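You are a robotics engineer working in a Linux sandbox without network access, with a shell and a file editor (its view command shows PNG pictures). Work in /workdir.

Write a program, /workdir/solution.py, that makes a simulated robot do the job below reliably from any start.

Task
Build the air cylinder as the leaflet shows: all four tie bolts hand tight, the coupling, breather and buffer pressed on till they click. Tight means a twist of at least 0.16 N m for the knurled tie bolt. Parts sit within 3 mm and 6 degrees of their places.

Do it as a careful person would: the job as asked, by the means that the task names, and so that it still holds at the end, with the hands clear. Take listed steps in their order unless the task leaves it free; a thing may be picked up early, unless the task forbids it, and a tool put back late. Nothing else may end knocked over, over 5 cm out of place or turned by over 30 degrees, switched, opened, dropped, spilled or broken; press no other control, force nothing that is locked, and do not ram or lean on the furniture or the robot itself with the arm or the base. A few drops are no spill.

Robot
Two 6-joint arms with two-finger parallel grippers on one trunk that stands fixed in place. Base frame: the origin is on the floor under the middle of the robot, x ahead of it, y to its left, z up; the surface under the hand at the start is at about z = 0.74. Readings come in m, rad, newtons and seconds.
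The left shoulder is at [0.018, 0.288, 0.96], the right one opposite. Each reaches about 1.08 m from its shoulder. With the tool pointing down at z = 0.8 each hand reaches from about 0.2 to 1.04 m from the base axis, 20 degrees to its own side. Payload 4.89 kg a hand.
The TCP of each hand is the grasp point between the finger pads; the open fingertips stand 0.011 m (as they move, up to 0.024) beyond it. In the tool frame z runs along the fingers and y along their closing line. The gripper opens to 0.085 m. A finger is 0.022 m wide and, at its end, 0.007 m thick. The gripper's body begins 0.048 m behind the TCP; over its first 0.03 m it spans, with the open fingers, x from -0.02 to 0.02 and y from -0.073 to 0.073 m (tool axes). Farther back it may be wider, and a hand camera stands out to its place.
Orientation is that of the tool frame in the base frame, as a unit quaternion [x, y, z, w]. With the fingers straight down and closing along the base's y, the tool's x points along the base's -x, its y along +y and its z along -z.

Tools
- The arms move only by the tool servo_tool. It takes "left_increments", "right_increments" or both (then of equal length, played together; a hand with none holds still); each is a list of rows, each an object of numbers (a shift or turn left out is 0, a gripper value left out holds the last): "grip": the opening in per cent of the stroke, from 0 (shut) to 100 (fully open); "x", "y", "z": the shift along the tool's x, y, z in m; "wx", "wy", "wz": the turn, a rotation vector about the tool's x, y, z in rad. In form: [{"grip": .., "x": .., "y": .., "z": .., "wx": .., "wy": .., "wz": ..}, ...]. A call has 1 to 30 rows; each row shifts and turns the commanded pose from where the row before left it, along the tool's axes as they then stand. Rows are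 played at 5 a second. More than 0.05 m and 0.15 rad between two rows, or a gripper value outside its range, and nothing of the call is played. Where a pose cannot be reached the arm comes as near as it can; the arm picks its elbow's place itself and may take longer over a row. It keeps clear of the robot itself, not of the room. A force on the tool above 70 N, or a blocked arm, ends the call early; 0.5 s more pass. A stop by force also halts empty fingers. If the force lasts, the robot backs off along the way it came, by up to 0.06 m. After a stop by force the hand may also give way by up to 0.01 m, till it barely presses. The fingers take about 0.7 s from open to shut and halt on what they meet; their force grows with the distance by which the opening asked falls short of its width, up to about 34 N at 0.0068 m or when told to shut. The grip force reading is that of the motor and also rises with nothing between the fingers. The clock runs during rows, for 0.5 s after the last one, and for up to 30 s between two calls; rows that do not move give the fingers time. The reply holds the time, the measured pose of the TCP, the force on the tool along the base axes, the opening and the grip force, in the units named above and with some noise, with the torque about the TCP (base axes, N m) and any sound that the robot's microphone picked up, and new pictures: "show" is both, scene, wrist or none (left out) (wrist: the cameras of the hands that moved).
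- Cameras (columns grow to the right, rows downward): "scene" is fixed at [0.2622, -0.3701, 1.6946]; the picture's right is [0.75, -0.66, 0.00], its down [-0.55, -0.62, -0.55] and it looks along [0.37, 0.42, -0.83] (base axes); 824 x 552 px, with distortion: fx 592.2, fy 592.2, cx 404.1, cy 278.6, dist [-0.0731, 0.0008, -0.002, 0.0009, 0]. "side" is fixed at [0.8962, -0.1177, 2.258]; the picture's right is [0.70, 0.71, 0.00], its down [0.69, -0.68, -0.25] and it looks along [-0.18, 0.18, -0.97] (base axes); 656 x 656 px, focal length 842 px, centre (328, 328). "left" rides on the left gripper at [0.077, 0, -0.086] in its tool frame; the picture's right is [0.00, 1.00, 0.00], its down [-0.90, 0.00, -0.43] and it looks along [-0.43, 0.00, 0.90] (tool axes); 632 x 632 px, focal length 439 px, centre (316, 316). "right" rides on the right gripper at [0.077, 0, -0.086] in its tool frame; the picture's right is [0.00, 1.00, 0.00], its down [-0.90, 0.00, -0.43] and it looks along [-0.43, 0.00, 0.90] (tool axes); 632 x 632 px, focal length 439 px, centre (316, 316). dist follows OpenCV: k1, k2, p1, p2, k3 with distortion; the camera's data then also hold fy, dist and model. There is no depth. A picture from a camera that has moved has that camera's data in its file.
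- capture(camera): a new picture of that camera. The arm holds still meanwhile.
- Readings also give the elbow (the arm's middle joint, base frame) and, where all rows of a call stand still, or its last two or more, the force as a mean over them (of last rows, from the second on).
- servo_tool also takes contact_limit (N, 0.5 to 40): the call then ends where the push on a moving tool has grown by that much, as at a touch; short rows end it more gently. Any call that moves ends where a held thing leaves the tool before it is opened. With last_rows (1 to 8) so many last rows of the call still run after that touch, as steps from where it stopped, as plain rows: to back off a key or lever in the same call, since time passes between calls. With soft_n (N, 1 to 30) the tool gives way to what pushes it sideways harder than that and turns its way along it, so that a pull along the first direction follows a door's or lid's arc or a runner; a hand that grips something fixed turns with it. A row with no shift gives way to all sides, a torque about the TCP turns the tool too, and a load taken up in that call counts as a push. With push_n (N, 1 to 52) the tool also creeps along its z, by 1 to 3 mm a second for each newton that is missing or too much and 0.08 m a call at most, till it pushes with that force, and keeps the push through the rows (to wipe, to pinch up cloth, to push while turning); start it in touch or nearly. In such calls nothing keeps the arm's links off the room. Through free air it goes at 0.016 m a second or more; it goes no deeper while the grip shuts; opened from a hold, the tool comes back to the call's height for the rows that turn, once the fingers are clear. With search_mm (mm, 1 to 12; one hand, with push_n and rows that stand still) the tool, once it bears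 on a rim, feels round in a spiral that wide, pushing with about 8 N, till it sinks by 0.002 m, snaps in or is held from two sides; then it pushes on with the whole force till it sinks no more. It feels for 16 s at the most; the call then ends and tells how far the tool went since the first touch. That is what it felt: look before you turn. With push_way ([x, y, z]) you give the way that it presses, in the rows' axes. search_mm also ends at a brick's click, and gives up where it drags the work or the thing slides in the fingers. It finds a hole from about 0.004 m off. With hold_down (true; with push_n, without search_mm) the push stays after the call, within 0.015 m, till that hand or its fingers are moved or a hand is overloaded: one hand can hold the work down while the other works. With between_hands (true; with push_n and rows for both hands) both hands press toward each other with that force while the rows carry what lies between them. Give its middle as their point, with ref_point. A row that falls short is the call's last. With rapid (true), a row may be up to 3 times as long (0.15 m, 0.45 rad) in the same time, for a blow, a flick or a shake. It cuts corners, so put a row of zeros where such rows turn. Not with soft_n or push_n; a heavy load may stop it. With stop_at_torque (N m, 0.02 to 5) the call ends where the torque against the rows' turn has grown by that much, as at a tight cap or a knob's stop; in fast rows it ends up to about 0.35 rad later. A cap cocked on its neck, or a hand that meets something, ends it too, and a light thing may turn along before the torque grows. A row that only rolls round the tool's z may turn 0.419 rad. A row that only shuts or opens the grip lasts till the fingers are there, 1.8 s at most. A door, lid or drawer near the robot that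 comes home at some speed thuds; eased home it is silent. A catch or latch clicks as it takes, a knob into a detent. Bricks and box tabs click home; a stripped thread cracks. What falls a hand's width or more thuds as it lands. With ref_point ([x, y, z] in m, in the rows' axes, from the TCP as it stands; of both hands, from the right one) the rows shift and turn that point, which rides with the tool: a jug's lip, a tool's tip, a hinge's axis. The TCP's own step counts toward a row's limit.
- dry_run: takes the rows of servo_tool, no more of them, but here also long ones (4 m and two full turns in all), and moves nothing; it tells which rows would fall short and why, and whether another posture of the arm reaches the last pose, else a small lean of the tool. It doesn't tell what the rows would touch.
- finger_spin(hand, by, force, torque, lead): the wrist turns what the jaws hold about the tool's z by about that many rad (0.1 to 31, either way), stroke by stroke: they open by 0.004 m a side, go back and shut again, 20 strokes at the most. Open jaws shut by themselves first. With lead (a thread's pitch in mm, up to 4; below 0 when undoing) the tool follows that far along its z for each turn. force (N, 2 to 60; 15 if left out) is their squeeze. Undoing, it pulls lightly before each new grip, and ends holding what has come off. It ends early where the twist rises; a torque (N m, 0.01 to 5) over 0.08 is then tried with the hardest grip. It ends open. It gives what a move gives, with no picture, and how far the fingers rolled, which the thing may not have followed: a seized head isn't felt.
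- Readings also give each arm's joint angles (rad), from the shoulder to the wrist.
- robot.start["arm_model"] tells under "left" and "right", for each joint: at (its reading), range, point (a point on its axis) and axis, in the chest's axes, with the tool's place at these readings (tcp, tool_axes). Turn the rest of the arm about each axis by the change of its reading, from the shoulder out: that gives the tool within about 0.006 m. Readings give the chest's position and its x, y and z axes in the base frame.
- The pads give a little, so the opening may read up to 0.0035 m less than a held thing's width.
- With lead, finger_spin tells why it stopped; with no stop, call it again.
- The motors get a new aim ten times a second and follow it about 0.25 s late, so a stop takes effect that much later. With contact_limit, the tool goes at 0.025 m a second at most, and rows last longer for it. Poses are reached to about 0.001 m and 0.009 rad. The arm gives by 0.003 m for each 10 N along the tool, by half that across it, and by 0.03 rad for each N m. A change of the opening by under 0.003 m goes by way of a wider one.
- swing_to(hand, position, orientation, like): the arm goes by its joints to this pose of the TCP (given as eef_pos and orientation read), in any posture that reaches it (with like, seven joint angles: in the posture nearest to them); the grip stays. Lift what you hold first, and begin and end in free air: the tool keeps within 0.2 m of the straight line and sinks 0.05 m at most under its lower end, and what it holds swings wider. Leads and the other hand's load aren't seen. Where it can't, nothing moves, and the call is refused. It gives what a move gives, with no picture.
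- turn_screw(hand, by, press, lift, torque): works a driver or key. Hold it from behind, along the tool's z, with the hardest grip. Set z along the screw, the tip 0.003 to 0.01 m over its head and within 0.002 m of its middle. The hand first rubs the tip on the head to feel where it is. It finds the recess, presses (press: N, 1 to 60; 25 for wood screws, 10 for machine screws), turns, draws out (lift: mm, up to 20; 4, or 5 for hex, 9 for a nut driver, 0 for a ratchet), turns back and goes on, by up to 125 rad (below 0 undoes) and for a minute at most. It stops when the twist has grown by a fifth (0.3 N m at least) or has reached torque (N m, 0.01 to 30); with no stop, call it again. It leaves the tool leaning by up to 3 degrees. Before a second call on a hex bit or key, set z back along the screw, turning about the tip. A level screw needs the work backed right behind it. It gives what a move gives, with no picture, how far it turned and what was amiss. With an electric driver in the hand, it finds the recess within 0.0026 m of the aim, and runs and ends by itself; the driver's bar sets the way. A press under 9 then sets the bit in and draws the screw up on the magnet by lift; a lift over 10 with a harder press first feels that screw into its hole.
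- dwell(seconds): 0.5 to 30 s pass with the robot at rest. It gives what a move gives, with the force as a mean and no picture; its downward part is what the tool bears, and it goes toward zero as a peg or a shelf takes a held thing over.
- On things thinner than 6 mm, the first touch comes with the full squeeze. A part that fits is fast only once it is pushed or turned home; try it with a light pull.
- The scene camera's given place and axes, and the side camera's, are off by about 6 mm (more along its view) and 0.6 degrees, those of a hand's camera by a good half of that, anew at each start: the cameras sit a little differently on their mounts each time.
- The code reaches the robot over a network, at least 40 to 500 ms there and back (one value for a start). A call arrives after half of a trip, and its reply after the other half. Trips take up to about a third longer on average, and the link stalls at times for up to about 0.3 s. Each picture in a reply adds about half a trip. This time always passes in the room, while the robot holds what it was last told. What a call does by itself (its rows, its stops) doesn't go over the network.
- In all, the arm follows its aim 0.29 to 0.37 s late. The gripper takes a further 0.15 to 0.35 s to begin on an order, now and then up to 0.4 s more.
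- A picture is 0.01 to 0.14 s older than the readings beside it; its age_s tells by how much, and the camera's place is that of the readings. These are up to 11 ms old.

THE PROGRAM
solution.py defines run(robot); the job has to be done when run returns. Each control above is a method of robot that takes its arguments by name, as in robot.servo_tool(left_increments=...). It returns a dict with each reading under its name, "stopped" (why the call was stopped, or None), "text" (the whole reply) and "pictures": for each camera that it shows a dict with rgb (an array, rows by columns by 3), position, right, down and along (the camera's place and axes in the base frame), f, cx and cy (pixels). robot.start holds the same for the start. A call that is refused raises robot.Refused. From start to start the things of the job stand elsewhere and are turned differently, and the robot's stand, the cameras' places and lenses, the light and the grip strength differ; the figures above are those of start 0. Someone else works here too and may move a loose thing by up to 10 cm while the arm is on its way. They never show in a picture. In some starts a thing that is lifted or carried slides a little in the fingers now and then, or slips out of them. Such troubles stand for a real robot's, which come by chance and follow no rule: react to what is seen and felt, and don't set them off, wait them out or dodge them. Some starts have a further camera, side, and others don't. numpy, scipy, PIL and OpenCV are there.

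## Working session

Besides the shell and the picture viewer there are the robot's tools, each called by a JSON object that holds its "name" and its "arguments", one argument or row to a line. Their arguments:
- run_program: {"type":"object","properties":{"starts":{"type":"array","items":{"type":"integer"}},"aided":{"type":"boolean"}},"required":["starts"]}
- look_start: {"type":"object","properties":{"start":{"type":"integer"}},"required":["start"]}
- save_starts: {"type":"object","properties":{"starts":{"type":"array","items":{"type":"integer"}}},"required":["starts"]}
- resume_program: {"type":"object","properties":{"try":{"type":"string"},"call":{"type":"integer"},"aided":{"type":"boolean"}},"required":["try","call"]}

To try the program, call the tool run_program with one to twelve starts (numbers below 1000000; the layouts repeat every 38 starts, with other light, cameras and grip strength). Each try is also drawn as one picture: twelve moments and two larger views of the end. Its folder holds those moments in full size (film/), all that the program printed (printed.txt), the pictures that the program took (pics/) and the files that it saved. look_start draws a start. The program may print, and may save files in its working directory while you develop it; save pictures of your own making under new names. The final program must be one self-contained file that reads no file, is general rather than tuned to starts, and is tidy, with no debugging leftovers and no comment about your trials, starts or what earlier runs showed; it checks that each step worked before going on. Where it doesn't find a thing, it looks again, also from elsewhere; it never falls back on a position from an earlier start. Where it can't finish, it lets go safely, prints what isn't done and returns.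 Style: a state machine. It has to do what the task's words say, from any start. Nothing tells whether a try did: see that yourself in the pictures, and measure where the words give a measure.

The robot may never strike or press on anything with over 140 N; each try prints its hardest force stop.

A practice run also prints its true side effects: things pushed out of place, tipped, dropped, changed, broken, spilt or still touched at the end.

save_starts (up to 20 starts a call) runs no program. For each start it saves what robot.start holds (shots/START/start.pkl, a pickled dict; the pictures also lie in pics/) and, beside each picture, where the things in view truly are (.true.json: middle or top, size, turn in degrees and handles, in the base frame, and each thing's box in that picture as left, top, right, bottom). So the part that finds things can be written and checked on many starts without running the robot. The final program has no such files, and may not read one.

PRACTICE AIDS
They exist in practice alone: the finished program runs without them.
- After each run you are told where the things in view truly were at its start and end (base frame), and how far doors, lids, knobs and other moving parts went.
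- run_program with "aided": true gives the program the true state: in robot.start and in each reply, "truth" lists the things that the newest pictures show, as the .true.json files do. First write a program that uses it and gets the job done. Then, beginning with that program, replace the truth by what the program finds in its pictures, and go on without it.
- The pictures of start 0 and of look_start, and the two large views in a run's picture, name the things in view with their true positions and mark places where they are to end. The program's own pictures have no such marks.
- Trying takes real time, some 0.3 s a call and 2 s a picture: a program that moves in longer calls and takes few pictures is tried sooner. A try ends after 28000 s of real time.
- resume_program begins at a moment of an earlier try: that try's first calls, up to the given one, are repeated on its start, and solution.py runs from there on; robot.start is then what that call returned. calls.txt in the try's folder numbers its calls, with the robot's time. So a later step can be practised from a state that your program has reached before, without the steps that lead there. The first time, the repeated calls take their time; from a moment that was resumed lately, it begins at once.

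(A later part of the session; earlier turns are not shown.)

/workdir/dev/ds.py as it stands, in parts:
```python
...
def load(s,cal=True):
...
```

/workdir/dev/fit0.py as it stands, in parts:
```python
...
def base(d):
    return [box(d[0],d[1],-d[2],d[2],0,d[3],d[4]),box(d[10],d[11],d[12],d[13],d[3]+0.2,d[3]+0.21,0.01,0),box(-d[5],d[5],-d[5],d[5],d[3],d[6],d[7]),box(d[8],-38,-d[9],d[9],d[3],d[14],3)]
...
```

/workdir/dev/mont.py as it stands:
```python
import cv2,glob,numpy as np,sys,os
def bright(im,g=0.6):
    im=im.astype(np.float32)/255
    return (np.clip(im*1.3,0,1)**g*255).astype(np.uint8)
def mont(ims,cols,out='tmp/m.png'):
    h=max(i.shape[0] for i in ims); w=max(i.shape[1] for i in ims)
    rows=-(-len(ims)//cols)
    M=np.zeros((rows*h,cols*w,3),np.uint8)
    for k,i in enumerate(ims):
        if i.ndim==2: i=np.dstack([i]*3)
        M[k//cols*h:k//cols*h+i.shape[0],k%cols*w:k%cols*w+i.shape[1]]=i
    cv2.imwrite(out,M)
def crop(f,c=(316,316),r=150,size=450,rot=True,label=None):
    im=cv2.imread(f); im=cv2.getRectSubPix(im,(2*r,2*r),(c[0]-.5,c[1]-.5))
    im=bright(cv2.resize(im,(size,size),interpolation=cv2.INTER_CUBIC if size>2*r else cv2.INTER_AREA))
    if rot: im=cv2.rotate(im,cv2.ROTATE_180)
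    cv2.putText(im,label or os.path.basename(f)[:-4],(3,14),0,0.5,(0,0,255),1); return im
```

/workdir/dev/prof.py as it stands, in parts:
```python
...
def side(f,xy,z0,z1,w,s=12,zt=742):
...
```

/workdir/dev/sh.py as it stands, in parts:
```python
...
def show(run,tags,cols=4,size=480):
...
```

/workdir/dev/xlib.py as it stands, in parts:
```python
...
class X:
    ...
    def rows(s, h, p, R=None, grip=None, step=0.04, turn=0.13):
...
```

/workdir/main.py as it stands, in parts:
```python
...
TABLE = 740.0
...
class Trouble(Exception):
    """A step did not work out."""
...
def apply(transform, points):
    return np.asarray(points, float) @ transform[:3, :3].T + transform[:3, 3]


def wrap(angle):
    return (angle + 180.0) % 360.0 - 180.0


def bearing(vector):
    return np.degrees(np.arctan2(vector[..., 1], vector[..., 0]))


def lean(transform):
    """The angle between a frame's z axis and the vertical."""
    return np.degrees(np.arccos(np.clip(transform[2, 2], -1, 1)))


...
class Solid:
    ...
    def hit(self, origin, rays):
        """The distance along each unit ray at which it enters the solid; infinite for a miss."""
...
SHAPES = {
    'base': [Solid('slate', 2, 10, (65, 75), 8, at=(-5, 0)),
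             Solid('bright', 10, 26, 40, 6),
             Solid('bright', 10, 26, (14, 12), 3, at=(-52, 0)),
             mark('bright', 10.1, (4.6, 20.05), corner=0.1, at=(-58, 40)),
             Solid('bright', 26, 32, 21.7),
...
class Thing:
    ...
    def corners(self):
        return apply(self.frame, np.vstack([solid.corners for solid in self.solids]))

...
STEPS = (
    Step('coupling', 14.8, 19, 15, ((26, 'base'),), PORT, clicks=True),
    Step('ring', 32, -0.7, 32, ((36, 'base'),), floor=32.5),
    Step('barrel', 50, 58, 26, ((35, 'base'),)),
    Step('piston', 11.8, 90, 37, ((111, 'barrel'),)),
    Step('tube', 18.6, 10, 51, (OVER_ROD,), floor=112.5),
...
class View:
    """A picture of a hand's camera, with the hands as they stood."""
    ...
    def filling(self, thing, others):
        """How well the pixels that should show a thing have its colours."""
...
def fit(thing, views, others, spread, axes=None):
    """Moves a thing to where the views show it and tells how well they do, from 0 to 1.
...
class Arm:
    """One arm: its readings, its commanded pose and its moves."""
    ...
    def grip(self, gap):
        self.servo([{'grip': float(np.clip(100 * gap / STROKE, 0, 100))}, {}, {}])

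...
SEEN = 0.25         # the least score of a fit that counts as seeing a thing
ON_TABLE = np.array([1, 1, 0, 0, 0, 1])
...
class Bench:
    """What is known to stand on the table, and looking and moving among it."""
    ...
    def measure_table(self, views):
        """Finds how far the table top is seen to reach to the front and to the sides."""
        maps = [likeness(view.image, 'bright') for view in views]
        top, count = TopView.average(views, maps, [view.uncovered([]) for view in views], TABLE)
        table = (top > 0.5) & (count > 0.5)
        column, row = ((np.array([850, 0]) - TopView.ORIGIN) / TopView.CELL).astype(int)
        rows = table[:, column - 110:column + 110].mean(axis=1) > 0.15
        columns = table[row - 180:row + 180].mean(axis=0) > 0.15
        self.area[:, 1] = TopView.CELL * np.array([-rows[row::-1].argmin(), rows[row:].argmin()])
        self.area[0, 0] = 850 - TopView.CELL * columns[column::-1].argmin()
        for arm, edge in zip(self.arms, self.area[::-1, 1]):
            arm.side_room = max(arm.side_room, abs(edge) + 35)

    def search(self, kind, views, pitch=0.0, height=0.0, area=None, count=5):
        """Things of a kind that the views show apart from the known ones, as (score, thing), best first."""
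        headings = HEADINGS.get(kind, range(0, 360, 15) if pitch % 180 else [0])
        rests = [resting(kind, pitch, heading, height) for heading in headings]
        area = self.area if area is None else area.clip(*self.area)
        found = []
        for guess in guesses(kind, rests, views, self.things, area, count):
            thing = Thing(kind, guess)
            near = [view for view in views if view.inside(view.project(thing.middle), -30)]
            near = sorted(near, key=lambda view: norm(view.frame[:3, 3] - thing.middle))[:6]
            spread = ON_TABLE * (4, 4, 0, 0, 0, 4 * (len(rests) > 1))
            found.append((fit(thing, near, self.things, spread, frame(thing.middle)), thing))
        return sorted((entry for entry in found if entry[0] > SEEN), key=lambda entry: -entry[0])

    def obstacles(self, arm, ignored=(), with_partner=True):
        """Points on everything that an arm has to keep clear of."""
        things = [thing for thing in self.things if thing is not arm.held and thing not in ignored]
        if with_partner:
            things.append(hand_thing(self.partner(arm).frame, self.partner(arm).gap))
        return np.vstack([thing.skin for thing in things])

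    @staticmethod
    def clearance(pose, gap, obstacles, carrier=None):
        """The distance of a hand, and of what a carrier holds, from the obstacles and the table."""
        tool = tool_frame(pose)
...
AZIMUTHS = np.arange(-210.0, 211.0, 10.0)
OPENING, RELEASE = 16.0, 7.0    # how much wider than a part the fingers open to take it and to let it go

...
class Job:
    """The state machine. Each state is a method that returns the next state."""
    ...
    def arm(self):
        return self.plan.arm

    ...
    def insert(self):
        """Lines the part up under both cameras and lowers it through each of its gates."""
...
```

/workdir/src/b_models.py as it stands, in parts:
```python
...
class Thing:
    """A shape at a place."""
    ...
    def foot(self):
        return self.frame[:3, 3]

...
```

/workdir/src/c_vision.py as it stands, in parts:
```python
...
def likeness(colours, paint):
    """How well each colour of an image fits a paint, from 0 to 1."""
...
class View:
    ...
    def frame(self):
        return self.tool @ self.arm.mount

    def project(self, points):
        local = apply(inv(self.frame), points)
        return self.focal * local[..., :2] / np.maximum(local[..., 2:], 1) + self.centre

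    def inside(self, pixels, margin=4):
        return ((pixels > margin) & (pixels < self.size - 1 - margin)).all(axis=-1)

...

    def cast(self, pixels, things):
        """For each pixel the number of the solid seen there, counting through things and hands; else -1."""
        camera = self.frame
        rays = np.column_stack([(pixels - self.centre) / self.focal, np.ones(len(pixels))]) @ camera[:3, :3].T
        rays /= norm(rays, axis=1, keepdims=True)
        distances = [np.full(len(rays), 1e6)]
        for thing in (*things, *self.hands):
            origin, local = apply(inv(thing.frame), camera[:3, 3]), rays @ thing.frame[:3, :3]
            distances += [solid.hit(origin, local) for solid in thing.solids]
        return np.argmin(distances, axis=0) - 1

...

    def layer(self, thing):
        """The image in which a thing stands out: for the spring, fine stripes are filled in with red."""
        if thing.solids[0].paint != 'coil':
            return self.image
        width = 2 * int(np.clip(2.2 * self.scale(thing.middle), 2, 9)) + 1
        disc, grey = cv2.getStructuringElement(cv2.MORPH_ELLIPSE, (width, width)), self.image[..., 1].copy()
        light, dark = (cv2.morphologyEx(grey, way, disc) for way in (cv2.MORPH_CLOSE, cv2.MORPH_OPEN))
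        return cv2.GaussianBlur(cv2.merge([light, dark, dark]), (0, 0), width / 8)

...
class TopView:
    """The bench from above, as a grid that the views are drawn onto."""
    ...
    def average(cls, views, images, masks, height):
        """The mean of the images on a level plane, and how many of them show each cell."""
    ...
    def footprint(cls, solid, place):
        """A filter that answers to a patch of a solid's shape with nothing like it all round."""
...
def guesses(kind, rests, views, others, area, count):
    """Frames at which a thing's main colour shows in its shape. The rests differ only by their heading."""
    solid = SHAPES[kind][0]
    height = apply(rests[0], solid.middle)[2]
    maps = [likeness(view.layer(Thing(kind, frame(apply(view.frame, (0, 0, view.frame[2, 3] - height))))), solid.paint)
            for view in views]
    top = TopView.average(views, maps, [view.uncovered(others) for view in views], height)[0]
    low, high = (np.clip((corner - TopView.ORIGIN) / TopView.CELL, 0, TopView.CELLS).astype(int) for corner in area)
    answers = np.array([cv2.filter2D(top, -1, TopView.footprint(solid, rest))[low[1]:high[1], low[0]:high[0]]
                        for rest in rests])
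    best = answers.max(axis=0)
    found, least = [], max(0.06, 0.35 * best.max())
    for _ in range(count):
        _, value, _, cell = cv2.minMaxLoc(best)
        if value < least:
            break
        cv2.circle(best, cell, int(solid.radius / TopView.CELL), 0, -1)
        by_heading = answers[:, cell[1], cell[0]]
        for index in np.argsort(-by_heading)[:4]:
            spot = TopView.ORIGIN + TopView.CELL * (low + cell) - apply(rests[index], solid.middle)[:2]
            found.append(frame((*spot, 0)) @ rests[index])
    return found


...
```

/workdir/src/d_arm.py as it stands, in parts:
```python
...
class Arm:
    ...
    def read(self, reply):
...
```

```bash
                self.views.append(bench.look(arm))

        for arm in bench.arms:
            bench.park(bench.partner(arm))
            visit(arm, ((660, 300), (660, 100), (850, 100), (850, 300)))
        for arm, edge in zip(bench.arms[::-1], bench.area):
            out = 300
            bench.measure_table(self.views)
            while abs(edge[1]) - out > 250 and out < 600:
                out = min(abs(edge[1]) - 120, out + 220)
                visit(arm, ((850, out), (660, out)))
                bench.measure_table(self.views)
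            bench.park(arm)
        return self.calibrate

    def calibrate(self):
        """Finds the base and uses it to measure how the cameras sit on the hands."""
        bench = self.bench
        bench.things = []
        for kind in ('base', 'leaflet'):
            found = bench.search(kind, self.views, count=3)
            if not found:
                raise Trouble(f'the {kind} is not in sight')
            bench.things.append(found[0][1])
        self.base = bench.things[0]
        target = apply(self.base.frame, (0, 0, 20))
        views = [view for view in self.views if view.inside(view.project(target), 60)]
        for arm in bench.arms:
            for turn, elevation in ((-80, 58), (0, 45), (0, 88), (80, 58)):
                poses = bench.view_poses(arm, target, bearing(target - arm.shoulder) + turn, elevation, 260)
                for pose in itertools.islice((pose for pose in poses if pose[2] > TABLE + 170), 1):
                    bench.travel(arm, pose)
                    views.append(bench.look(arm))
            bench.park(arm)
        if calibrate(self.base, views, []) < SEEN:
            raise Trouble('the views of the base do not agree')
        return self.take_stock

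    def take_stock(self):
        """Finds the holders and the parts in the survey's pictures."""
        bench = self.bench
        bench.things = [self.base]
        for kind in ('leaflet', 'stand', 'board', 'bolt', 'ring', 'head', 'barrel', 'tube', 'buffer', 'coupling',
                     'bush', 'breather', 'spring', 'piston'):
            found = bench.search(kind, self.views, height=PERCHES.get(kind, 0), count=2 if kind in HEADINGS else 6)
            bench.things += [thing for _, thing in found[:len(BOLT_HOLES) if kind == 'bolt' else 1]]
        return self.choose

    def choose(self):
        """Takes up the leaflet's next step."""
        self.step = next((step for step in STEPS if step not in self.built), None)
        if self.step is None:
            return self.stop
        if self.step.kind == 'breather' and not self.tight:
            return self.run_down
        loose = [thing for thing in self.bench.things if thing.kind == self.step.kind and thing not in self.built.values()]
        if not loose:
            return self.find
        self.part = min(loose, key=lambda thing: norm(thing.foot - self.base.foot))
        return self.approach

    def find(self):
        raise Trouble(f'the {self.step.kind} is not in sight')

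    # ---- states: fitting a part

    def approach(self):
        """Brings the open hand over the part and checks that the part is still there."""
        self.plan = plan_fitting(self.bench, self.step, self.part, self.seat(self.step))
        if self.plan is None:
            raise Trouble(f'the {self.step.kind} is out of reach')
        self.bench.park(self.bench.partner(self.arm))
        self.arm.grip(self.step.width + OPENING)
        self.bench.travel(self.arm, raised(self.plan.grip.poses(self.part.frame, self.plan.pick_azimuth), 50))
        return self.grasp if self.refit_part(self.bench.look(self.arm), 2.5) else self.find

    def grasp(self):
        arm, part, plan = self.arm, self.part, self.plan
        pose = plan.grip.poses(part.frame, plan.pick_azimuth)
        arm.move(raised(pose, 35), step=10)
        if self.lower(pose) > 2 or not self.refit_part(self.bench.look(arm), 1):
            arm.move(raised(pose, 50), step=10)
            return self.find
        arm.settle(plan.grip.poses(part.frame, plan.pick_azimuth))
        arm.grip(self.step.width + 4)
        arm.grip(0)
        if abs(arm.gap - self.step.width + 1) > 3:
            raise Trouble(f'the fingers did not close on the {part.kind}')
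        arm.held, arm.in_hand = part, inv(arm.frame) @ part.frame
        arm.in_hand[1, 3] -= apply(arm.in_hand, (0, 0, plan.grip.height))[1]
        arm.clicked = False
        arm.move(raised(arm.aim, 50 if part.kind == 'bolt' else 12), step=4, ease=False)
        arm.check_hold()
        return self.carry

    def carry(self):
        height, host = self.step.gates[0]
        like = self.plan.grip.poses(self.plan.goal, self.plan.place_azimuth)
        self.bench.travel(self.arm, self.pose_for(self.host(host), height + 18, like))
        return self.insert

    def insert(self):
        """Lines the part up under both cameras and lowers it through each of its gates."""
        bench, arm, step = self.bench, self.arm, self.step
        watcher = bench.partner(arm)
        target = apply(self.base.frame, (*step.at, 0.6 * step.gates[0][0] + 25))
        sides = arm.aim[3] + np.array([-120, -60, 60, 120])
        azimuth = wrap(sides[np.abs(wrap(sides + watcher.sign * 45)).argmin()])
        side_view = bench.look_at(watcher, target, azimuth, 24, 250)
        depths = [height + 5 for height, _ in step.gates[1:]] + [self.plan.goal[2, 3] - TABLE]
        for (height, kind), depth in zip(step.gates, depths):
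            host = self.host(kind)
            for attempt in range(4):
                views, side_view = [side_view or bench.look(watcher), bench.look(arm)], None
                self.refit_base(views)
                if host is not self.base:
                    fit(host, views, bench.things, ON_TABLE * (0.4, 0.4, 0, 0, 0, kind == 'head'))
                self.refit_held(views)
                over = self.pose_for(host, height + 2, arm.aim)
                arm.settle(over)
                short = self.lower(raised(over, depth - height - 2))
                if short < (7.5 if step.clicks and not step.floor else 1.5):
                    break
                arm.move(raised(over, 3), step=4)
            else:
                raise Trouble(f'the {step.kind} does not go in')
        return self.push_home if step.clicks and not step.floor else self.release

    def push_home(self):
        for force in (8, 13, 18, 24):
            if self.arm.clicked:
                break
            self.arm.push(force)
        return self.release

    def release(self):
        arm = self.arm
        arm.grip(self.step.width + RELEASE)
        arm.held = None
        self.part.frame = self.seat(self.step)
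        top = max(thing.corners[:, 2].max() for thing in (self.part, *self.built.values()))
        arm.move(raised(arm.aim, top + 35 - arm.aim[2]), step=8, ease=False)
        return self.press if self.step.clicks and not arm.clicked else self.verify

    def press(self):
        """Presses on the part's top with the shut fingertips till it clicks."""
        arm = self.arm
        arm.grip(0)
        self.lower(raised(arm.aim, self.part.corners[:, 2].max() + fingertip(0) - arm.aim[2]), 3)
        for force in (8, 13, 18, 24):
            if arm.clicked:
                break
            arm.push(force)
        arm.move(raised(arm.aim, 25), step=8, ease=False)
        return self.verify

    def verify(self):
        """Checks under both cameras that the part sits in its place."""
        self.arm.grip(STROKE)
        views = [self.bench.look(arm) for arm in self.bench.arms]
        self.built[self.step] = self.part
        self.refit_base(views)
        fit(self.part, views, self.bench.things, (0.7, 0.7, 1.5, 0.5, 0.5, 2 * (self.step.kind == 'head')))
        return self.choose

    # ---- states: the tie bolts

    def turn_bolt(self, step, angle, torque, firmly):
        """Turns a bolt in by an angle, stroke by stroke. Tells how far it went before the torque was reached."""
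        bolt = self.built[step]
        place = frame((*bolt.middle[:2], TABLE + step.seat))
        arm, grip, start, end = plan_turning(self.bench, step, place)
        self.bench.park(self.bench.partner(arm))
        arm.grip(step.width + 9)
        if firmly:
            start = min(start, (start + end) / 2 + 90)
        self.bench.travel(arm, raised(grip.poses(place, start), 25))
        fit(bolt, [self.bench.look(arm)], self.bench.things, (2, 2, 0, 0, 0, 0))
        place = frame((*bolt.middle[:2], TABLE + step.seat))
        if not arm.move(grip.poses(place, start), step=5, contact_limit=6):
            raise Trouble('the fingers do not get round a tie bolt')

        def sweep(to, stride, **options):
            azimuths = np.linspace(arm.aim[3], to, int(abs(to - arm.aim[3]) / stride) + 2)
            return arm.play(np.vstack([arm.aim, grip.poses(place, azimuths)]), **options)

        fast = 8 if grip.tilt else 23
        turned, free = 0.0, True
        while free and turned < angle - 5:
            if turned:
                sweep(start, fast)
            arm.settle(grip.poses(place, start))
            arm.grip(0 if firmly else step.width - 3)
            free = sweep(max(end, start - angle + turned), 3 if firmly else fast, stop_at_torque=torque)
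            turned += start - arm.pose[3]
            arm.grip(step.width + 9)
        bolt.frame = frame((0, 0, -turned / 360)) @ bolt.frame
        arm.move(raised(arm.aim, 25), step=10, ease=False)
        return np.inf if free else turned

    def run_down(self):
        """Runs all four bolts most of the way down, so that the head is not pulled askew."""
        for step in STEPS:
            if step.kind == 'bolt':
                self.turn_bolt(step, 360 * FREE_TURNS, 0.12, firmly=False)
        return self.tighten

    def tighten(self):
        """Tightens the bolts crosswise, round after round, till none of them gives any more."""
        for _ in range(6):
            turned = [self.turn_bolt(step, 250, TIGHT, firmly=True) for step in STEPS if step.kind == 'bolt']
            if max(turned) < 20:
                self.tight = True
                return self.choose
        raise Trouble('the tie bolts do not get tight')

    # ---- states: ending

    def stop(self):
        for arm in self.bench.arms:
            if not arm.held:
                self.bench.park(arm)
        missing = [step.kind for step in STEPS if step not in self.built]
        print('Not done: ' + ', '.join(missing) if missing else 'The air cylinder is built.')


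def run(robot):
    Job(robot).run()
E
cd /workdir; cat > dev/t_stock.py <<'E'
from ds import *
def one(s):
    A,V,W,T=load(s,False); t0=time.time(); V=V[:12]; out=[]
    tb=[w for w in W if w.kind=='base'][0]
    V=[v for v in V if abs(v.frame[1,3]-tb.foot[1])<520]
    J=Job(A['left'].robot); B=J.bench; B.arms=(A['left'],A['right']); B.measure_table(V); out.append(f'{s} area {(B.area-tb.foot[:2]).ravel()}')
    if ('leaflet',0) in T:
        t=T['leaflet',0]; W=[w for w in W if w.kind!='leaflet']+[Thing('leaflet',frame([*np.array(t['centre'][:2])*1000,740],(0,0,t['yaw']+90))@frame((-96.5,0,0)))]
    old=B.search
    def search(kind,*a,**k):
        f=old(kind,*a,**k); o=[]
        for sc,t in f[:5 if kind=='bolt' else 2]:
            c=[w for w in W if w.kind==kind]
            if not c: o.append('?'); continue
            w=min(c,key=lambda w:norm(w.foot-t.foot)); e=norm(w.foot-t.foot); ya=abs(wrap((bearing(w.frame[:3,0])-bearing(t.frame[:3,0])))) if kind in HEADINGS else 0
            o.append(f'{sc*100:.0f}'+(f'!{e:.0f}/{ya:.0f}' if e>2.5 or ya>2 else ''))
        out.append(kind[:4]+':'+','.join(o)); return f
    B.search=search
    for k in('base','leaflet'): B.things+=[t for _,t in B.search(k,V,count=3)[:1]]
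    for h,m in pickle.load(open(f'tmp/mount{s}.pkl','rb')).items(): A[h].mount=m
    J.base=tb; J.views=V; J.take_stock(); t1=time.time(); out.append('\n    ')
    for st in STEPS:
        c=[t for t in B.things if t.kind==st.kind and t not in J.built.values()]
        if not c: continue
        p=min(c,key=lambda t:norm(t.foot-tb.foot)); pl=plan_fitting(B,st,p,J.seat(st)); p.frame=J.seat(st); J.built[st]=p
        out.append(st.kind[:4]+':'+(f'{pl.arm.side[0]}{pl.grip.tilt}/{pl.pick_azimuth:.0f}/{pl.place_azimuth:.0f}' if pl else 'NONE'))
        if st.kind=='bolt': a,g,x,y=plan_turning(B,st,p.frame); out.append(f'({g.tilt},{x-y:.0f})'); p.frame=frame((0,0,-4))@p.frame
    return ' '.join(out)+f' {t1-t0:.0f}+{time.time()-t1:.0f}s'
from multiprocessing import Pool
for r in Pool(2).imap(one,STARTS): print(r)
E
python dev/t_stock.py
```

```text
0 area [-231. -628.  445.  620.] base:38,38 leaf:28!7/1,28!7/1 leaf:63,63 stan:71,71 boar:70,70 bolt:56,52,52,51,50 ring: head:71,69!1/180 barr:54 tube:55 buff:69,27!510/0 coup:48,48 bush:73,73 brea:39,39 spri: pist: 
     coup:l0/-40/-20 barr:l0/-30/-20 tube:l0/0/-20 head:l0/46/-20 bush:r5/0/20 bolt:r15/50/20 (0,320) bolt:NONE (0,320) bolt:r10/20/0 (0,320) bolt:r5/10/-10 (0,320) brea:r30/10/60 buff:l0/-40/-20 16+5s
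1 area [-227. -616.  395.  612.] base:44,44 leaf:48!4/0,48!4/0 leaf:63,63 stan:68,68 boar:69,69 bolt:55,55,54,54,54 ring: head:78,76!1/90 barr: tube:72 buff:75 coup:54,54 bush:74 brea:41,39 spri:52 pist: 
     coup:r0/30/20 tube:l5/-20/-20 spri:l5/-20/-20 head:l5/-105/-20 bush:r10/10/20 bolt:NONE (8,110) bolt:r0/60/20 (0,320) bolt:r15/10/0 (8,110) bolt:r10/10/20 (0,320) brea:r30/0/60 buff:l5/-20/-20 15+3s
2 area [-227. -620.  395.  620.] base:56,56 leaf:43,43 leaf: stan:70,70 boar:64,64 bolt:61,61,61,55,54 ring: head:74,72!1/180 barr:66 tube:71 buff:72 coup:49,49 bush:66 brea:47,47 spri:44 pist:25!5/0 
     coup:r5/10/20 barr:r0/40/20 pist:r5/40/20 tube:r10/20/20 spri:l20/-10/-20 head:l25/-23/-20 bush:r0/10/20 bolt:NONE (4,160) bolt:NONE (0,320) bolt:r5/40/0 (0,320) bolt:r0/0/-10 (0,320) brea:r30/-10/60 buff:r0/0/20 17+4s
3 area [-227. -616.  395.  620.] base:46,46 leaf:50!3/1,49!3/1 leaf:60,60 stan:73,73 boar:74,74 bolt:63,59,57,57,56 ring: head:78,76!0/90 barr:57 tube:76 buff:74 coup:54,54 bush:77,77 brea:48,48 spri:42 pist: 
     coup:r10/50/20 barr:l0/0/-20 tube:l5/-10/-20 spri:l0/10/-20 head:l0/-83/-20 bush:l15/-30/-20 bolt:r30/50/20 (0,320) bolt:r10/40/20 (0,320) bolt:NONE (4,160) bolt:r20/10/20 (0,320) brea:r30/20/60 buff:l0/-10/-20 15+3s
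7 area [-229. -616.  445.  622.] base:37,37 leaf: leaf:63,63 stan:45!22/0,45!21/0 boar:69,68 bolt:52,52,52,52,48 ring: head:80,78!1/90 barr:74 tube:70 buff:64,28!912/0 coup:50,50 bush:77,77 brea:50,49 spri:46 pist: 
     coup:r0/20/20 barr:r20/20/20 tube:l0/0/-20 spri:l0/-10/-20 head:l0/92/-20 bush:r0/30/20 bolt:r10/20/20 (0,320) bolt:NONE (0,320) bolt:r5/50/0 (0,320) bolt:r0/0/-10 (0,320) brea:r30/20/60 buff:r0/10/20 13+3s
9 area [-235. -620.  345.  616.] base:41!6/0,40!4/1 leaf:42!5/2,42!5/2 leaf:63!3/0,63 stan:77,77 boar:73,73 bolt:62,59,59,58,57 ring: head:74,73!1/90 barr:68 tube:58 buff:77,30!523/0 coup:46,45 bush:76 brea:44,44 spri:27 pist:25!4/0 
     coup:r0/30/20 barr:l15/-20/-20 pist:r10/40/20 tube:l20/-40/-20 spri:l20/-10/-20 head:NONE bush:r10/20/20 bolt:r25/50/20 (32,120) bolt:r5/40/20 (0,320) bolt:r20/50/0 (20,120) bolt:r10/0/40 (8,120) brea:r30/20/60 buff:r10/40/20 14+3s
10 area [-229. -626.  395.  626.] base:47!5/1,47!5/0 leaf:38!5/0,34!4/1 leaf:59,59 stan:65,65 boar:70,70 bolt:58,58,52,51,49 ring: head:71,69!1/90 barr: tube:60 buff:64 coup:47,46 bush:69 brea:48,48 spri:35 pist:45,45 
     coup:r0/30/20 pist:l5/-10/-20 tube:l0/-20/-20 spri:l0/-10/-20 head:l0/-51/-20 bush:r15/10/20 bolt:r30/60/20 (0,320) bolt:NONE (0,320) bolt:r25/10/0 (4,160) bolt:r20/10/40 (0,320) brea:r35/30/60 buff:l0/-20/-20 18+3s
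13 area [  45. -620.  445.  620.] base: leaf: leaf:51,51 stan: boar: bolt: ring: head:80,80!0/180 barr: tube: buff:33!621/0,28!627/0 coup:56,56 bush: brea:37,37 spri: pist:48 
     coup:l0/-20/-20 pist:l0/0/-20 head:l0/28/-20 brea:l10/-20/-10 buff:l10/60/-20 14+1s
16 area [-229. -618.  445.  624.] base:54!5/0,53!5/0 leaf: leaf:?,? stan:64,64 boar:67,67 bolt:48,48,47,45,45 ring: head:74,71!0/90 barr:56 tube:61 buff:66 coup:49,49 bush:65 brea:41,41 spri:37 pist: 
     coup:r0/10/20 barr:l0/-20/-20 tube:l0/-20/-20 spri:l0/10/-20 head:r0/84/20 bush:r0/0/20 bolt:r15/40/20 (0,320) bolt:NONE (0,320) bolt:r10/50/0 (0,320) bolt:r5/10/-10 (0,320) brea:r30/30/60 buff:r0/70/20 15+4s
19 area [-233. -620.  395.  626.] base:55,55 leaf:56!3/0,56!3/0 leaf:60!3/0,60!3/0 stan:72,72 boar:65,65 bolt:59,58,53,53,53 ring: head:67,65!0/90 barr:49 tube:61 buff:59 coup:48,48 bush:71 brea:49,49 spri:43 pist: 
     coup:r0/20/0 barr:r0/30/20 tube:r0/30/20 spri:l20/-20/-20 head:l15/-105/-20 bush:r0/-10/20 bolt:r10/40/20 (4,160) bolt:NONE (0,320) bolt:r5/40/0 (0,320) bolt:r0/0/-10 (0,320) brea:r30/-40/60 buff:r40/90/20 17+5s
24 area [-227. -618.  445.  622.] base:44!3/0,44!3/0 leaf:46!7/1,46!7/1 leaf:51,51 stan:59,59 boar:64,64 bolt:48,48,47,47,44 ring: head:81,79!1/90 barr:60 tube:77,77 buff:65,29!744/0 coup:46,46 bush:59 brea:39,39 spri:49 pist: 
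     coup:l0/50/-20 barr:l0/10/-20 tube:l0/-20/-20 spri:l0/0/-20 head:l0/-111/-20 bush:r20/10/20 bolt:l5/-50/0 (0,320) bolt:NONE (0,320) bolt:l10/-30/-20 (0,320) bolt:l20/-30/-20 (0,320) brea:r30/10/60 buff:l0/-30/-20 17+4s
27 area [-231. -628.  395.  620.] base:48!3/0,47!3/0 leaf:50!4/1,50!3/1 leaf:60,60!3/0 stan:70,70 boar:67,67 bolt:54,52,52,51,51 ring: head:70,68!1/90 barr:53 tube:63 buff:62 coup:50,49 bush:71 brea:42,40 spri: pist:46 
     coup:l15/-20/-20 barr:l0/0/-20 pist:l5/-10/-20 tube:l0/-20/-20 head:l0/165/-30 bush:l0/-30/-20 bolt:NONE (0,320) bolt:r5/50/20 (0,320) bolt:r20/60/0 (12,120) bolt:r15/10/-10 (0,320) brea:r30/30/60 buff:r10/10/20 17+3s
```

```bash
cd /workdir; cat > dev/ed.py <<'E'
def ed(f,*pairs):
    f='/workdir/src/'+[x for x in __import__('os').listdir('/workdir/src') if x.startswith(f+'_')][0]; s=open(f).read()
    for a,b in zip(pairs[::2],pairs[1::2]):
        if isinstance(a,tuple):
            i=s.index(a[0]); j=s.index(a[1],i+1) if a[1] else len(s); s=s[:i]+b+s[j:]
        else:
            assert s.count(a)==1,(s.count(a),a); s=s.replace(a,b)
    open(f,'w').write(s)
E
cd dev; python - <<'E'
from ed import ed
ed('c',("    def cast(self","    def layer("),'''    def cast(self, pixels, things, above=-np.inf):
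        """For each pixel the number of the solid seen there above a height, counting through things and hands; else -1."""
        camera = self.frame
        rays = np.column_stack([(pixels - self.centre) / self.focal, np.ones(len(pixels))]) @ camera[:3, :3].T
        rays /= norm(rays, axis=1, keepdims=True)
        distances = [(camera[2, 3] - above) / np.maximum(-rays[:, 2], 1e-3)]
        for thing in (*things, *self.hands):
            origin, local = apply(inv(thing.frame), camera[:3, 3]), rays @ thing.frame[:3, :3]
            distances += [solid.hit(origin, local) for solid in thing.solids]
        return np.argmin(distances, axis=0) - 1

    def uncovered(self, things, height):
        """A mask of the pixels where neither the hands nor these things hide a level plane."""
        grid = np.moveaxis(np.mgrid[1.5:self.size[1]:4, 1.5:self.size[0]:4][::-1], 0, 2)
        free = (self.cast(grid.reshape(-1, 2), things, height) < 0).reshape(grid.shape[:2]).astype(np.float32)
        return cv2.resize(cv2.erode(free, np.ones((3, 3))), tuple(self.size))

''',"view.uncovered(others)","view.uncovered(others, height)",
'''    """Frames at which a thing's main colour shows in its shape. The rests differ only by their heading."""''',
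'''    """The spots at which a thing's main colour shows in its shape, each as a few frames out of the rests."""''',
("        by_heading = answers","    return found"),'''        spot = TopView.ORIGIN + TopView.CELL * (low + cell)
        found.append([frame((*spot - apply(rests[index], solid.middle)[:2], 0)) @ rests[index]
                      for index in np.argsort(-answers[:, cell[1], cell[0]])[:4]])
''')
ed('e',"view.uncovered([])","view.uncovered([], TABLE)",
("        found = []\n        for guess","    def obstacles"),'''        spread = ON_TABLE * (4, 4, 0, 0, 0, 4 * (len(rests) > 1))
        found = []
        for frames in guesses(kind, rests, views, self.things, area, count):
            things = [Thing(kind, place) for place in frames]
            spot = things[0].middle
            near = [view for view in views if view.inside(view.project(spot), -30)]
            near = sorted(near, key=lambda view: norm(view.frame[:3, 3] - spot))[:6]
            scores = [fit(thing, near, self.things, spread, frame(spot)) for thing in things]
            found.append((max(scores), things[np.argmax(scores)]))
        found.sort(key=lambda entry: -entry[0])
        return [(score, thing) for index, (score, thing) in enumerate(found)
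                if score > SEEN and all(norm(thing.middle - other.middle) > 15 for _, other in found[:index])]

''',"16.0, 7.0","16.0, 4.0")
E
cd ..; cat > tmp/t.py <<'E'
import sys; sys.path.insert(0,'dev')
from ds import *
ims=[]
for s in (0,13,27):
    A,V,W,T=load(s); V=V[:12]; O=[w for w in W if w.kind not in('piston','spring','leaflet')]
    r=[np.dstack([TopView.average(V,[v.image[...,c] for v in V],[v.uncovered([],740) for v in V],740)[0] for c in(2,1,0)])]
    for k,h in (('piston',752),('spring',767)):
        m=[likeness(v.layer(Thing(k,frame(apply(v.frame,(0,0,380))))),SHAPES[k][0].paint) for v in V]
        t=np.dstack([TopView.average(V,m,[v.uncovered(O,h) for v in V],h)[0]]*3)
        cv2.circle(t,tuple((([w for w in W if w.kind==k][0].foot[:2]-TopView.ORIGIN)/2).astype(int).tolist()),25,(0,0,1)); r.append(t)
    ims+=[(x[150:850,:330].clip(0,1)*255).astype(np.uint8).transpose(1,0,2)[::-1,::-1] for x in r]
mont([cv2.resize(i,None,fx=.75,fy=.75,interpolation=cv2.INTER_AREA) for i in ims],3)
E
python tmp/t.py
```

```text
(no output)
```

View /workdir/tmp/m.png

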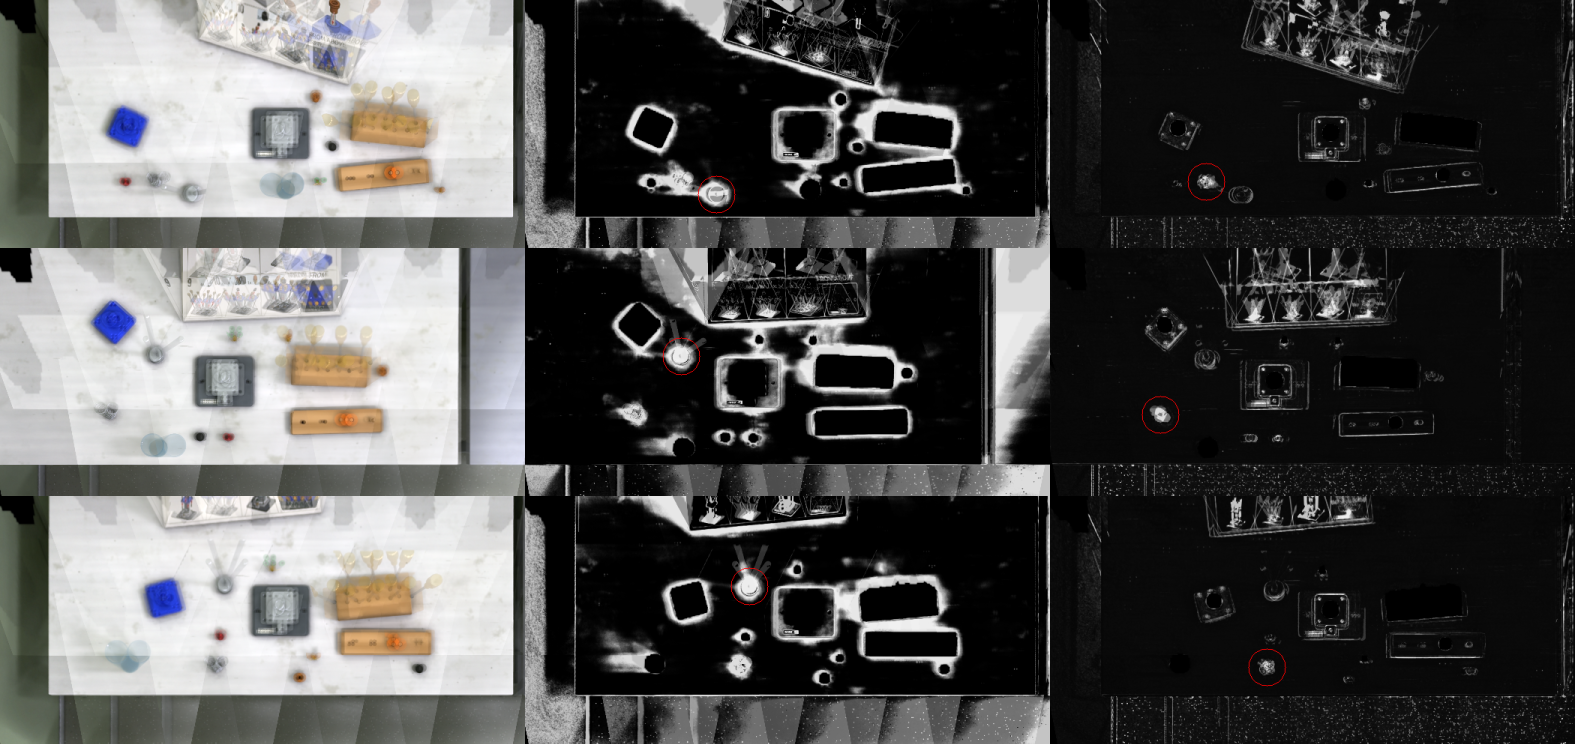

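```bash
cd /workdir/dev; python - <<'E'
from ed import ed
ed('c',("    def footprint","def guesses"),'''    def footprint(cls, solid, place):
        """A filter that answers to a patch of a solid's shape with nothing like it beyond its shadow."""
        flat = ((solid.corners - solid.middle) @ place[:3, :3].T)[:, :2] / cls.CELL
        half = int(np.abs(flat).max()) + 14
        beside = np.ones((2 * half + 1, 2 * half + 1), np.uint8)
        cv2.fillConvexPoly(beside, cv2.convexHull((flat + half).round().astype(np.int32)), 0)
        away = cls.CELL * cv2.distanceTransform(beside, cv2.DIST_L2, 5)
        shadow = 13 if solid.paint == 'steel' else 0
        patch, border = away == 0, (away > shadow) & (away <= shadow + 10)
        return patch / patch.sum() - 0.7 * border / border.sum()


''')
ed('b',"    'coil'","    'table': ((0, 360), (0, 0.14), (0.76, 9)),\n    'coil'","(0.13, 1), (0.2, 9)","(0.11, 1), (0.2, 9)")
ed('e',"likeness(view.image, 'bright')","likeness(view.image, 'table')","mean(axis=0) > 0.15\n","mean(axis=0) > 0.15\n        rows[[0, -1]] = columns[0] = False\n")
E
cd ..; python dev/t_stock.py
```

```text
0 area [-231. -628.  445.  620.] base:38 leaf:28!7/1 leaf:63 stan:71,31!113/12 boar:70,27!117/0 bolt:56,52,51,47 ring:73 head:71 barr:54 tube:55 buff:69,27!510/0 coup:48 bush:73 brea:39,30!416/0 spri:26 pist:33 
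     coup:l0/-40/-20 ring:r0/20/20 barr:l0/-30/-20 pist:l0/-10/-20 tube:l0/0/-20 spri:l0/0/-20 head:l0/46/-20 bush:r5/0/20 bolt:r15/50/20 (0,320) bolt:r0/40/20 (0,320) bolt:r10/50/0 (0,320) bolt:r5/10/-10 (0,320) brea:r0/10/90 buff:l0/-40/-20 18+7s
1 area [-227. -616.  395.  610.] base:45 leaf:48!4/0 leaf:63 stan:68 boar:69 bolt:55,54,54,53 ring:71 head:78 barr: tube:72 buff:75 coup:54 bush:74 brea:41,37!324/0 spri:52 pist:44 
     coup:r0/30/20 ring:r0/10/20 pist:l5/-10/-20 tube:l5/-20/-20 spri:l5/-20/-20 head:l5/-105/-20 bush:r10/60/20 bolt:r20/50/20 (8,110) bolt:r0/50/20 (0,320) bolt:r15/60/0 (8,110) bolt:r10/10/-10 (0,320) brea:r0/0/90 buff:l5/-20/-20 17+4s
2 area [-227. -620.  395.  618.] base:56 leaf:43 leaf:58 stan:70 boar:64 bolt:61,55,54,48 ring:67 head:74 barr:66 tube:71 buff:72 coup:49 bush:66 brea:47,31!320/0 spri:44 pist:40 
     coup:r5/10/20 ring:r0/0/20 barr:r0/40/20 pist:r0/40/20 tube:r10/20/20 spri:l20/-10/-20 head:l25/-23/-20 bush:r0/10/20 bolt:r10/40/20 (4,160) bolt:r0/30/20 (0,320) bolt:r5/40/0 (0,320) bolt:r0/0/-10 (0,320) brea:r0/-10/90 buff:r0/0/20 17+5s
3 area [-227. -616.  395.  618.] base:46 leaf:50!3/1 leaf:60 stan:73,26!134/15 boar:74,27!121/0 bolt:63,59,57,56 ring:73 head:78 barr:57 tube:76 buff:74 coup:54 bush:77 brea:48,39!277/0 spri:43 pist:40 
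     coup:r10/50/20 ring:l5/-40/-20 barr:l0/0/-20 pist:l0/-10/-20 tube:l5/-10/-20 spri:l0/10/-20 head:l0/-83/-20 bush:l15/-30/-20 bolt:r30/60/20 (0,320) bolt:r10/30/20 (0,320) bolt:r25/50/0 (4,160) bolt:r20/10/30 (0,320) brea:l0/-40/-90 buff:l0/-10/-20 17+5s
7 area [-229. -616.  445.  620.] base:37 leaf: leaf:63 stan:45!22/0,35!87/1 boar:69 bolt:52,52,52,48 ring:72 head:80 barr:74 tube:70 buff:64,32!899/0 coup:50 bush:77 brea:50,32!486/0 spri:43 pist:45 
     coup:r0/20/20 ring:r0/10/20 barr:r20/20/20 pist:l0/-20/-20 tube:l0/0/-20 spri:l0/-10/-20 head:l0/92/-20 bush:r0/30/20 bolt:r10/50/20 (0,320) bolt:r0/40/20 (0,320) bolt:r5/50/0 (0,320) bolt:r0/0/-10 (0,320) brea:r5/0/90 buff:r0/10/20 13+4s
9 area [-235. -620.  345.  616.] base:41!6/0 leaf:42!5/2 leaf:63!3/0 stan:77,37!97/0 boar:73,27!122/1 bolt:62,59,59,58 ring:73 head:74 barr:68 tube:58 buff:77,30!523/0 coup:46 bush:76 brea:44,31!48/0 spri:28 pist:42 
     coup:r0/30/20 ring:r5/0/20 barr:l15/-20/-20 pist:r10/40/20 tube:l20/-40/-20 spri:l20/-10/-20 head:NONE bush:r10/20/20 bolt:r25/50/20 (32,120) bolt:r5/40/20 (0,320) bolt:r20/50/0 (20,120) bolt:r10/0/30 (8,120) brea:r0/20/90 buff:r10/40/20 14+3s
10 area [-229. -626.  395.  626.] base:47!5/1 leaf:38!5/0 leaf:59 stan:65,26!119/13 boar:70,27!117/0 bolt:58,52,51,49 ring:65 head:71 barr: tube:60 buff:64 coup:47 bush:69 brea:48,34!109/0 spri:36 pist:45 
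     coup:r0/30/20 ring:r10/20/20 pist:l5/-10/-20 tube:l0/-20/-20 spri:l0/-10/-20 head:l0/-51/-20 bush:r15/10/20 bolt:r30/60/20 (0,320) bolt:r10/30/20 (0,320) bolt:r25/50/0 (4,160) bolt:r20/10/30 (0,320) brea:r35/30/70 buff:l0/-20/-20 17+4s
13 area [-225. -620.  445.  620.] base:52 leaf: leaf:51 stan:55,29!126/3 boar:67 bolt:45,43,41,39 ring:60 head:80 barr: tube:71 buff:85 coup:56 bush:56 brea:47,28!270/0 spri:47 pist:48 
     coup:l0/-20/-20 ring:l0/-40/-20 pist:l0/0/-20 tube:l0/-20/-20 spri:l0/10/-20 head:l0/28/-20 bush:r20/70/20 bolt:l0/-50/10 (0,320) bolt:l5/-50/10 (0,320) bolt:l10/-60/-20 (0,320) bolt:l15/-40/-20 (0,320) brea:l10/-10/-90 buff:l0/-10/-20 15+4s
16 area [-229. -618.  445.  624.] base:54!5/0 leaf: leaf:? stan:64,30!151/9 boar:67 bolt:48,47,45,42 ring:73 head:74 barr:56 tube:61 buff:66 coup:49 bush:65 brea:41,31!379/0 spri:40 pist:43 
     coup:r0/10/20 ring:r0/10/20 barr:l0/-20/-20 pist:l0/0/-20 tube:l0/-20/-20 spri:l0/10/-20 head:r0/84/20 bush:r0/0/20 bolt:r15/50/20 (0,320) bolt:r0/40/20 (0,320) bolt:r10/50/0 (0,320) bolt:r5/10/-10 (0,320) brea:r0/30/90 buff:r0/70/20 15+7s
19 area [-231. -618.  395.  626.] base:55 leaf:56!3/0 leaf:60!3/0 stan:72,27!105/4 boar:65 bolt:59,53,53,53 ring:68 head:67 barr:49 tube:61 buff:59 coup:48 bush:71 brea:49,28!320/0 spri:47 pist:40 
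     coup:r0/20/0 ring:r0/0/20 barr:r0/30/20 pist:r10/50/20 tube:r0/30/20 spri:l20/-20/-20 head:l15/-105/-20 bush:r0/-10/20 bolt:r10/40/20 (4,160) bolt:r0/40/20 (0,320) bolt:r5/50/0 (0,320) bolt:r0/0/-10 (0,320) brea:r0/80/90 buff:r40/90/20 16+6s
24 area [-227. -618.  445.  622.] base:44!3/0 leaf:46!7/1 leaf:51 stan:59 boar:64,32!120/0 bolt:48,48,47,44 ring:62 head:81 barr:60 tube:77 buff:65,29!744/0 coup:46 bush:59 brea:39,33!44/0 spri:49 pist:44 
     coup:l0/50/-20 ring:l0/-30/-20 barr:l0/10/-20 pist:l0/0/-20 tube:l0/-20/-20 spri:l0/0/-20 head:l0/-111/-20 bush:r20/10/20 bolt:l5/-50/0 (0,320) bolt:l10/-50/10 (0,320) bolt:l15/-60/-20 (0,320) bolt:l20/-30/-30 (0,320) brea:r20/20/90 buff:l0/-30/-20 17+5s
27 area [-229. -628.  395.  620.] base:48!3/0 leaf:50!4/1 leaf:60 stan:70,27!111/5 boar:67 bolt:54,52,51,48 ring:69 head:70 barr:53 tube:63 buff:62 coup:50 bush:71 brea:40,32!67/0 spri:26 pist:46 
     coup:l15/-20/-20 ring:r5/10/20 barr:l0/0/-20 pist:l5/-10/-20 tube:l0/-20/-20 spri:l0/-20/-20 head:l0/165/-30 bush:l0/-30/-20 bolt:l20/-60/0 (0,320) bolt:r5/50/20 (0,320) bolt:r20/60/0 (12,120) bolt:r15/10/-10 (0,320) brea:l0/-30/-90 buff:r10/10/20 16+5s
```

```bash
cd /workdir/dev; python - <<'E'
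from ed import ed
ed('b',"(188, 212), (0.2, 0.5)","(185, 212), (0.16, 0.5)")
ed('e',"        spread = ON_TABLE * (4, 4, 0, 0, 0, 4 * (len(rests) > 1))\n","        doubt = 3 + 0.12 * np.ptp(SHAPES[kind][0].corners[:, 2])\n        spread = (doubt, doubt, 0, 0, 0, 4 * (len(rests) > 1))\n","ON_TABLE = np.array([1, 1, 0, 0, 0, 1])\n","")
ed('c',"    return float(support * np.sqrt(filling.sum() / (len(filling) + 1)))","    return float(FAINTNESS.get(thing.kind, 1) * support * np.sqrt(filling.sum() / (len(filling) + 1)))",
"def camera_frame","FAINTNESS = {'spring': 1.5, 'piston': 1.2}      # evens out the scores of things with weak outlines\n\n\ndef camera_frame")
ed('f',("        for kind in ('base', 'leaflet')","        target = apply(self.base.frame, (0, 0, 20))"),'''        found = bench.search('base', self.views, count=3)
        if not found:
            raise Trouble('the base is not in sight')
        self.base = found[0][1]
        bench.things = [self.base]
''',"'spring', 'piston'","'piston', 'spring'","ON_TABLE * (2, 2","(2, 2","ON_TABLE * (0.4","(0.4")
E
cd ..; cat > dev/wrap.py <<'E'


# ======== development harness ========
import pickle,traceback,time as _time
np.set_printoptions(suppress=True,precision=1,linewidth=220)
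_LOG=open('log.txt','w',buffering=1); _S=dict(n=0,t=0,truth=[],quiet=0,state=''); _REC=dict(views={},fits=[])
def _log(*a): print(*a,file=_LOG)
_servo=Arm.servo
def servo(self,rows,**k):
    _S['n']+=1; r=_servo(self,rows,**k); _S['t']=r['t']
    if k.get('show'): _S['truth']=r.get('truth') or []
    ex=[x[:110] for x in r['text'].split('\n') if not x.startswith(('left_','right_','chest','t:','picture')) and 'allow a turn' not in x and '.png' not in x]
    if ex or set(k)-{'show'} or rows[0].get('grip')==0:
        _log(f"   #{_S['n']} {self.side[0]}",{a:b for a,b in k.items() if a!='push_way'},self.pose,'F',self.force,f'T{self.twist:.2f} gap {self.gap:.1f}',*ex)
    return r
Arm.servo=servo
_vi=View.__init__
def vi(self,p,arm,arms):
    _vi(self,p,arm,arms); self.n=_S['n']; self.truth=_S['truth']
    _REC['views'][self.n]=dict(side=arm.side,tool=self.tool,mount=arm.mount,hands=[(a.frame,a.gap) for a in arms],truth=self.truth,state=_S['state'])
View.__init__=vi
def _err(thing,views):
    c=thing.corners; c=(c.min(0)+c.max(0))/2
    T=[t for v in views[::-1] for t in v.truth if t['name'].split()[-1]==thing.kind]
    if not T: return ''
    t=min(T,key=lambda t:norm(np.array(t['centre'])*1000-c)); return f"ERR {c-np.array(t['centre'])*1000} tilt {t['tilt']}"+(f" yaw {wrap(bearing(thing.frame[:3,0])-t['yaw']-90):.1f}" if thing.kind=='head' else '')
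_fit=fit
def fit(thing,views,others,spread,*a,**k):
    f0=thing.frame; s=_fit(thing,views,others,spread,*a,**k)
    if not _S['quiet']:
        _REC['fits'].append(dict(kind=thing.kind,f0=f0,f1=thing.frame,spread=spread,axes=a,score=s,views=[v.n for v in views],others=[(o.kind,o.frame) for o in others if o is not thing],state=_S['state']))
        if thing.kind!='base' or s<0.45 or norm((thing.frame-f0)[:3,3])>0.6: _log(f"   fit{len(_REC['fits'])-1} {thing.kind} {s:.2f} at {thing.foot} d {(thing.frame-f0)[:3,3]} lean {lean(thing.frame):.1f}",_err(thing,views))
    return s
def _quiet(f,show=None):
    def g(*a,**k):
        _S['quiet']+=1
        try: r=f(*a,**k)
        finally: _S['quiet']-=1
        if show: show(r,*a,**k)
        return r
    return g
calibrate=_quiet(calibrate,lambda r,b,v,o:_log(f'   cal {r:.2f}',b.foot,_err(b,v)))
Bench.search=_quiet(Bench.search,lambda r,b,kind,v,*a,**k:_log('   search',kind,*a[:1],*[f'{s:.2f} {t.foot} {_err(t,v)};' for s,t in r[:4 if kind=='bolt' else 2]]))
_STATES=[n for n,f in vars(Job).items() if callable(f) and f.__code__.co_argcount==1 and n not in('run',) and not n.startswith('_')]
def _state(name):
    f=getattr(Job,name)
    def g(self):
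        _S['state']=name; kind=self.step.kind if self.step else ''
        if name!='choose': _log(f"{name.upper()} {kind} #{_S['n']} t={_S['t']:.0f}")
        if name in('choose','run_down','tighten','find','recover','insert'):
            rb=self.robot; V=self.views; self.views=[]; self.robot=None
            for a in self.bench.arms: a.robot=None
            _dump(self,f"job_{_S['n']}.pkl",name); self.robot=rb; self.views=V
            for a in self.bench.arms: a.robot=rb
        try: r=f(self)
        except Exception as e: _log('!! TROUBLE',repr(e)); raise
        if name=='approach' and self.plan: p=self.plan; _log('   plan',p.arm.side,p.grip.tilt,p.pick_azimuth,p.place_azimuth)
        return r
    g.__name__=name; setattr(Job,name,g)
_CL={c.__name__:c for c in(Job,Bench,Arm,Thing,Step,Grip,Transfer)}
class _P(pickle.Pickler):
    def persistent_id(s,o):
        if isinstance(o,type) and o.__name__ in _CL: return o.__name__
        if isinstance(o,list): return next(('S'+k for k,v in SHAPES.items() if v is o),None)
        if isinstance(o,Step) and o in STEPS: return 'T%d'%STEPS.index(o)
class _U(pickle.Unpickler):
    def persistent_load(s,i): return _CL.get(i) or (SHAPES[i[1:]] if i[0]=='S' else STEPS[int(i[1:])])
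def _dump(job,f,name):
    with open(f,'wb') as o: _P(o).dump((job,name))
for _n in _STATES: _state(_n)
def run(robot):
    try:
        job=Job(robot)
        if RESUME:
            import io,base64
            old,name=_U(io.BytesIO(base64.b64decode(RESUME[1]))).load(); vars(job).update(vars(old)); job.robot=robot; _S['n']=RESUME[0]
            for a in job.bench.arms: a.robot=robot
            def first(): del job.survey; return getattr(job,name)
            job.survey=first
        if 'HOOK' in globals(): HOOK(job)
        job.run()
    except Exception: _log(traceback.format_exc()); raise
    finally: pickle.dump(_REC,open('rec.pkl','wb'))
E
cat > mk <<'E'
#!/bin/bash
# mk [run_dir call] : build the development solution.py
cd /workdir; cat src/*.py > main.py; cat main.py dev/wrap.py $HOOK > solution.py
if [ -n "$1" ]; then echo "RESUME=($2,'$(base64 -w0 runs/$1/job_$2.pkl)')" >> solution.py; else echo "RESUME=None" >> solution.py; fi
python -m py_compile solution.py; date
E
chmod +x mk; ./mk
```

```text
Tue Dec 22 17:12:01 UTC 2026
```

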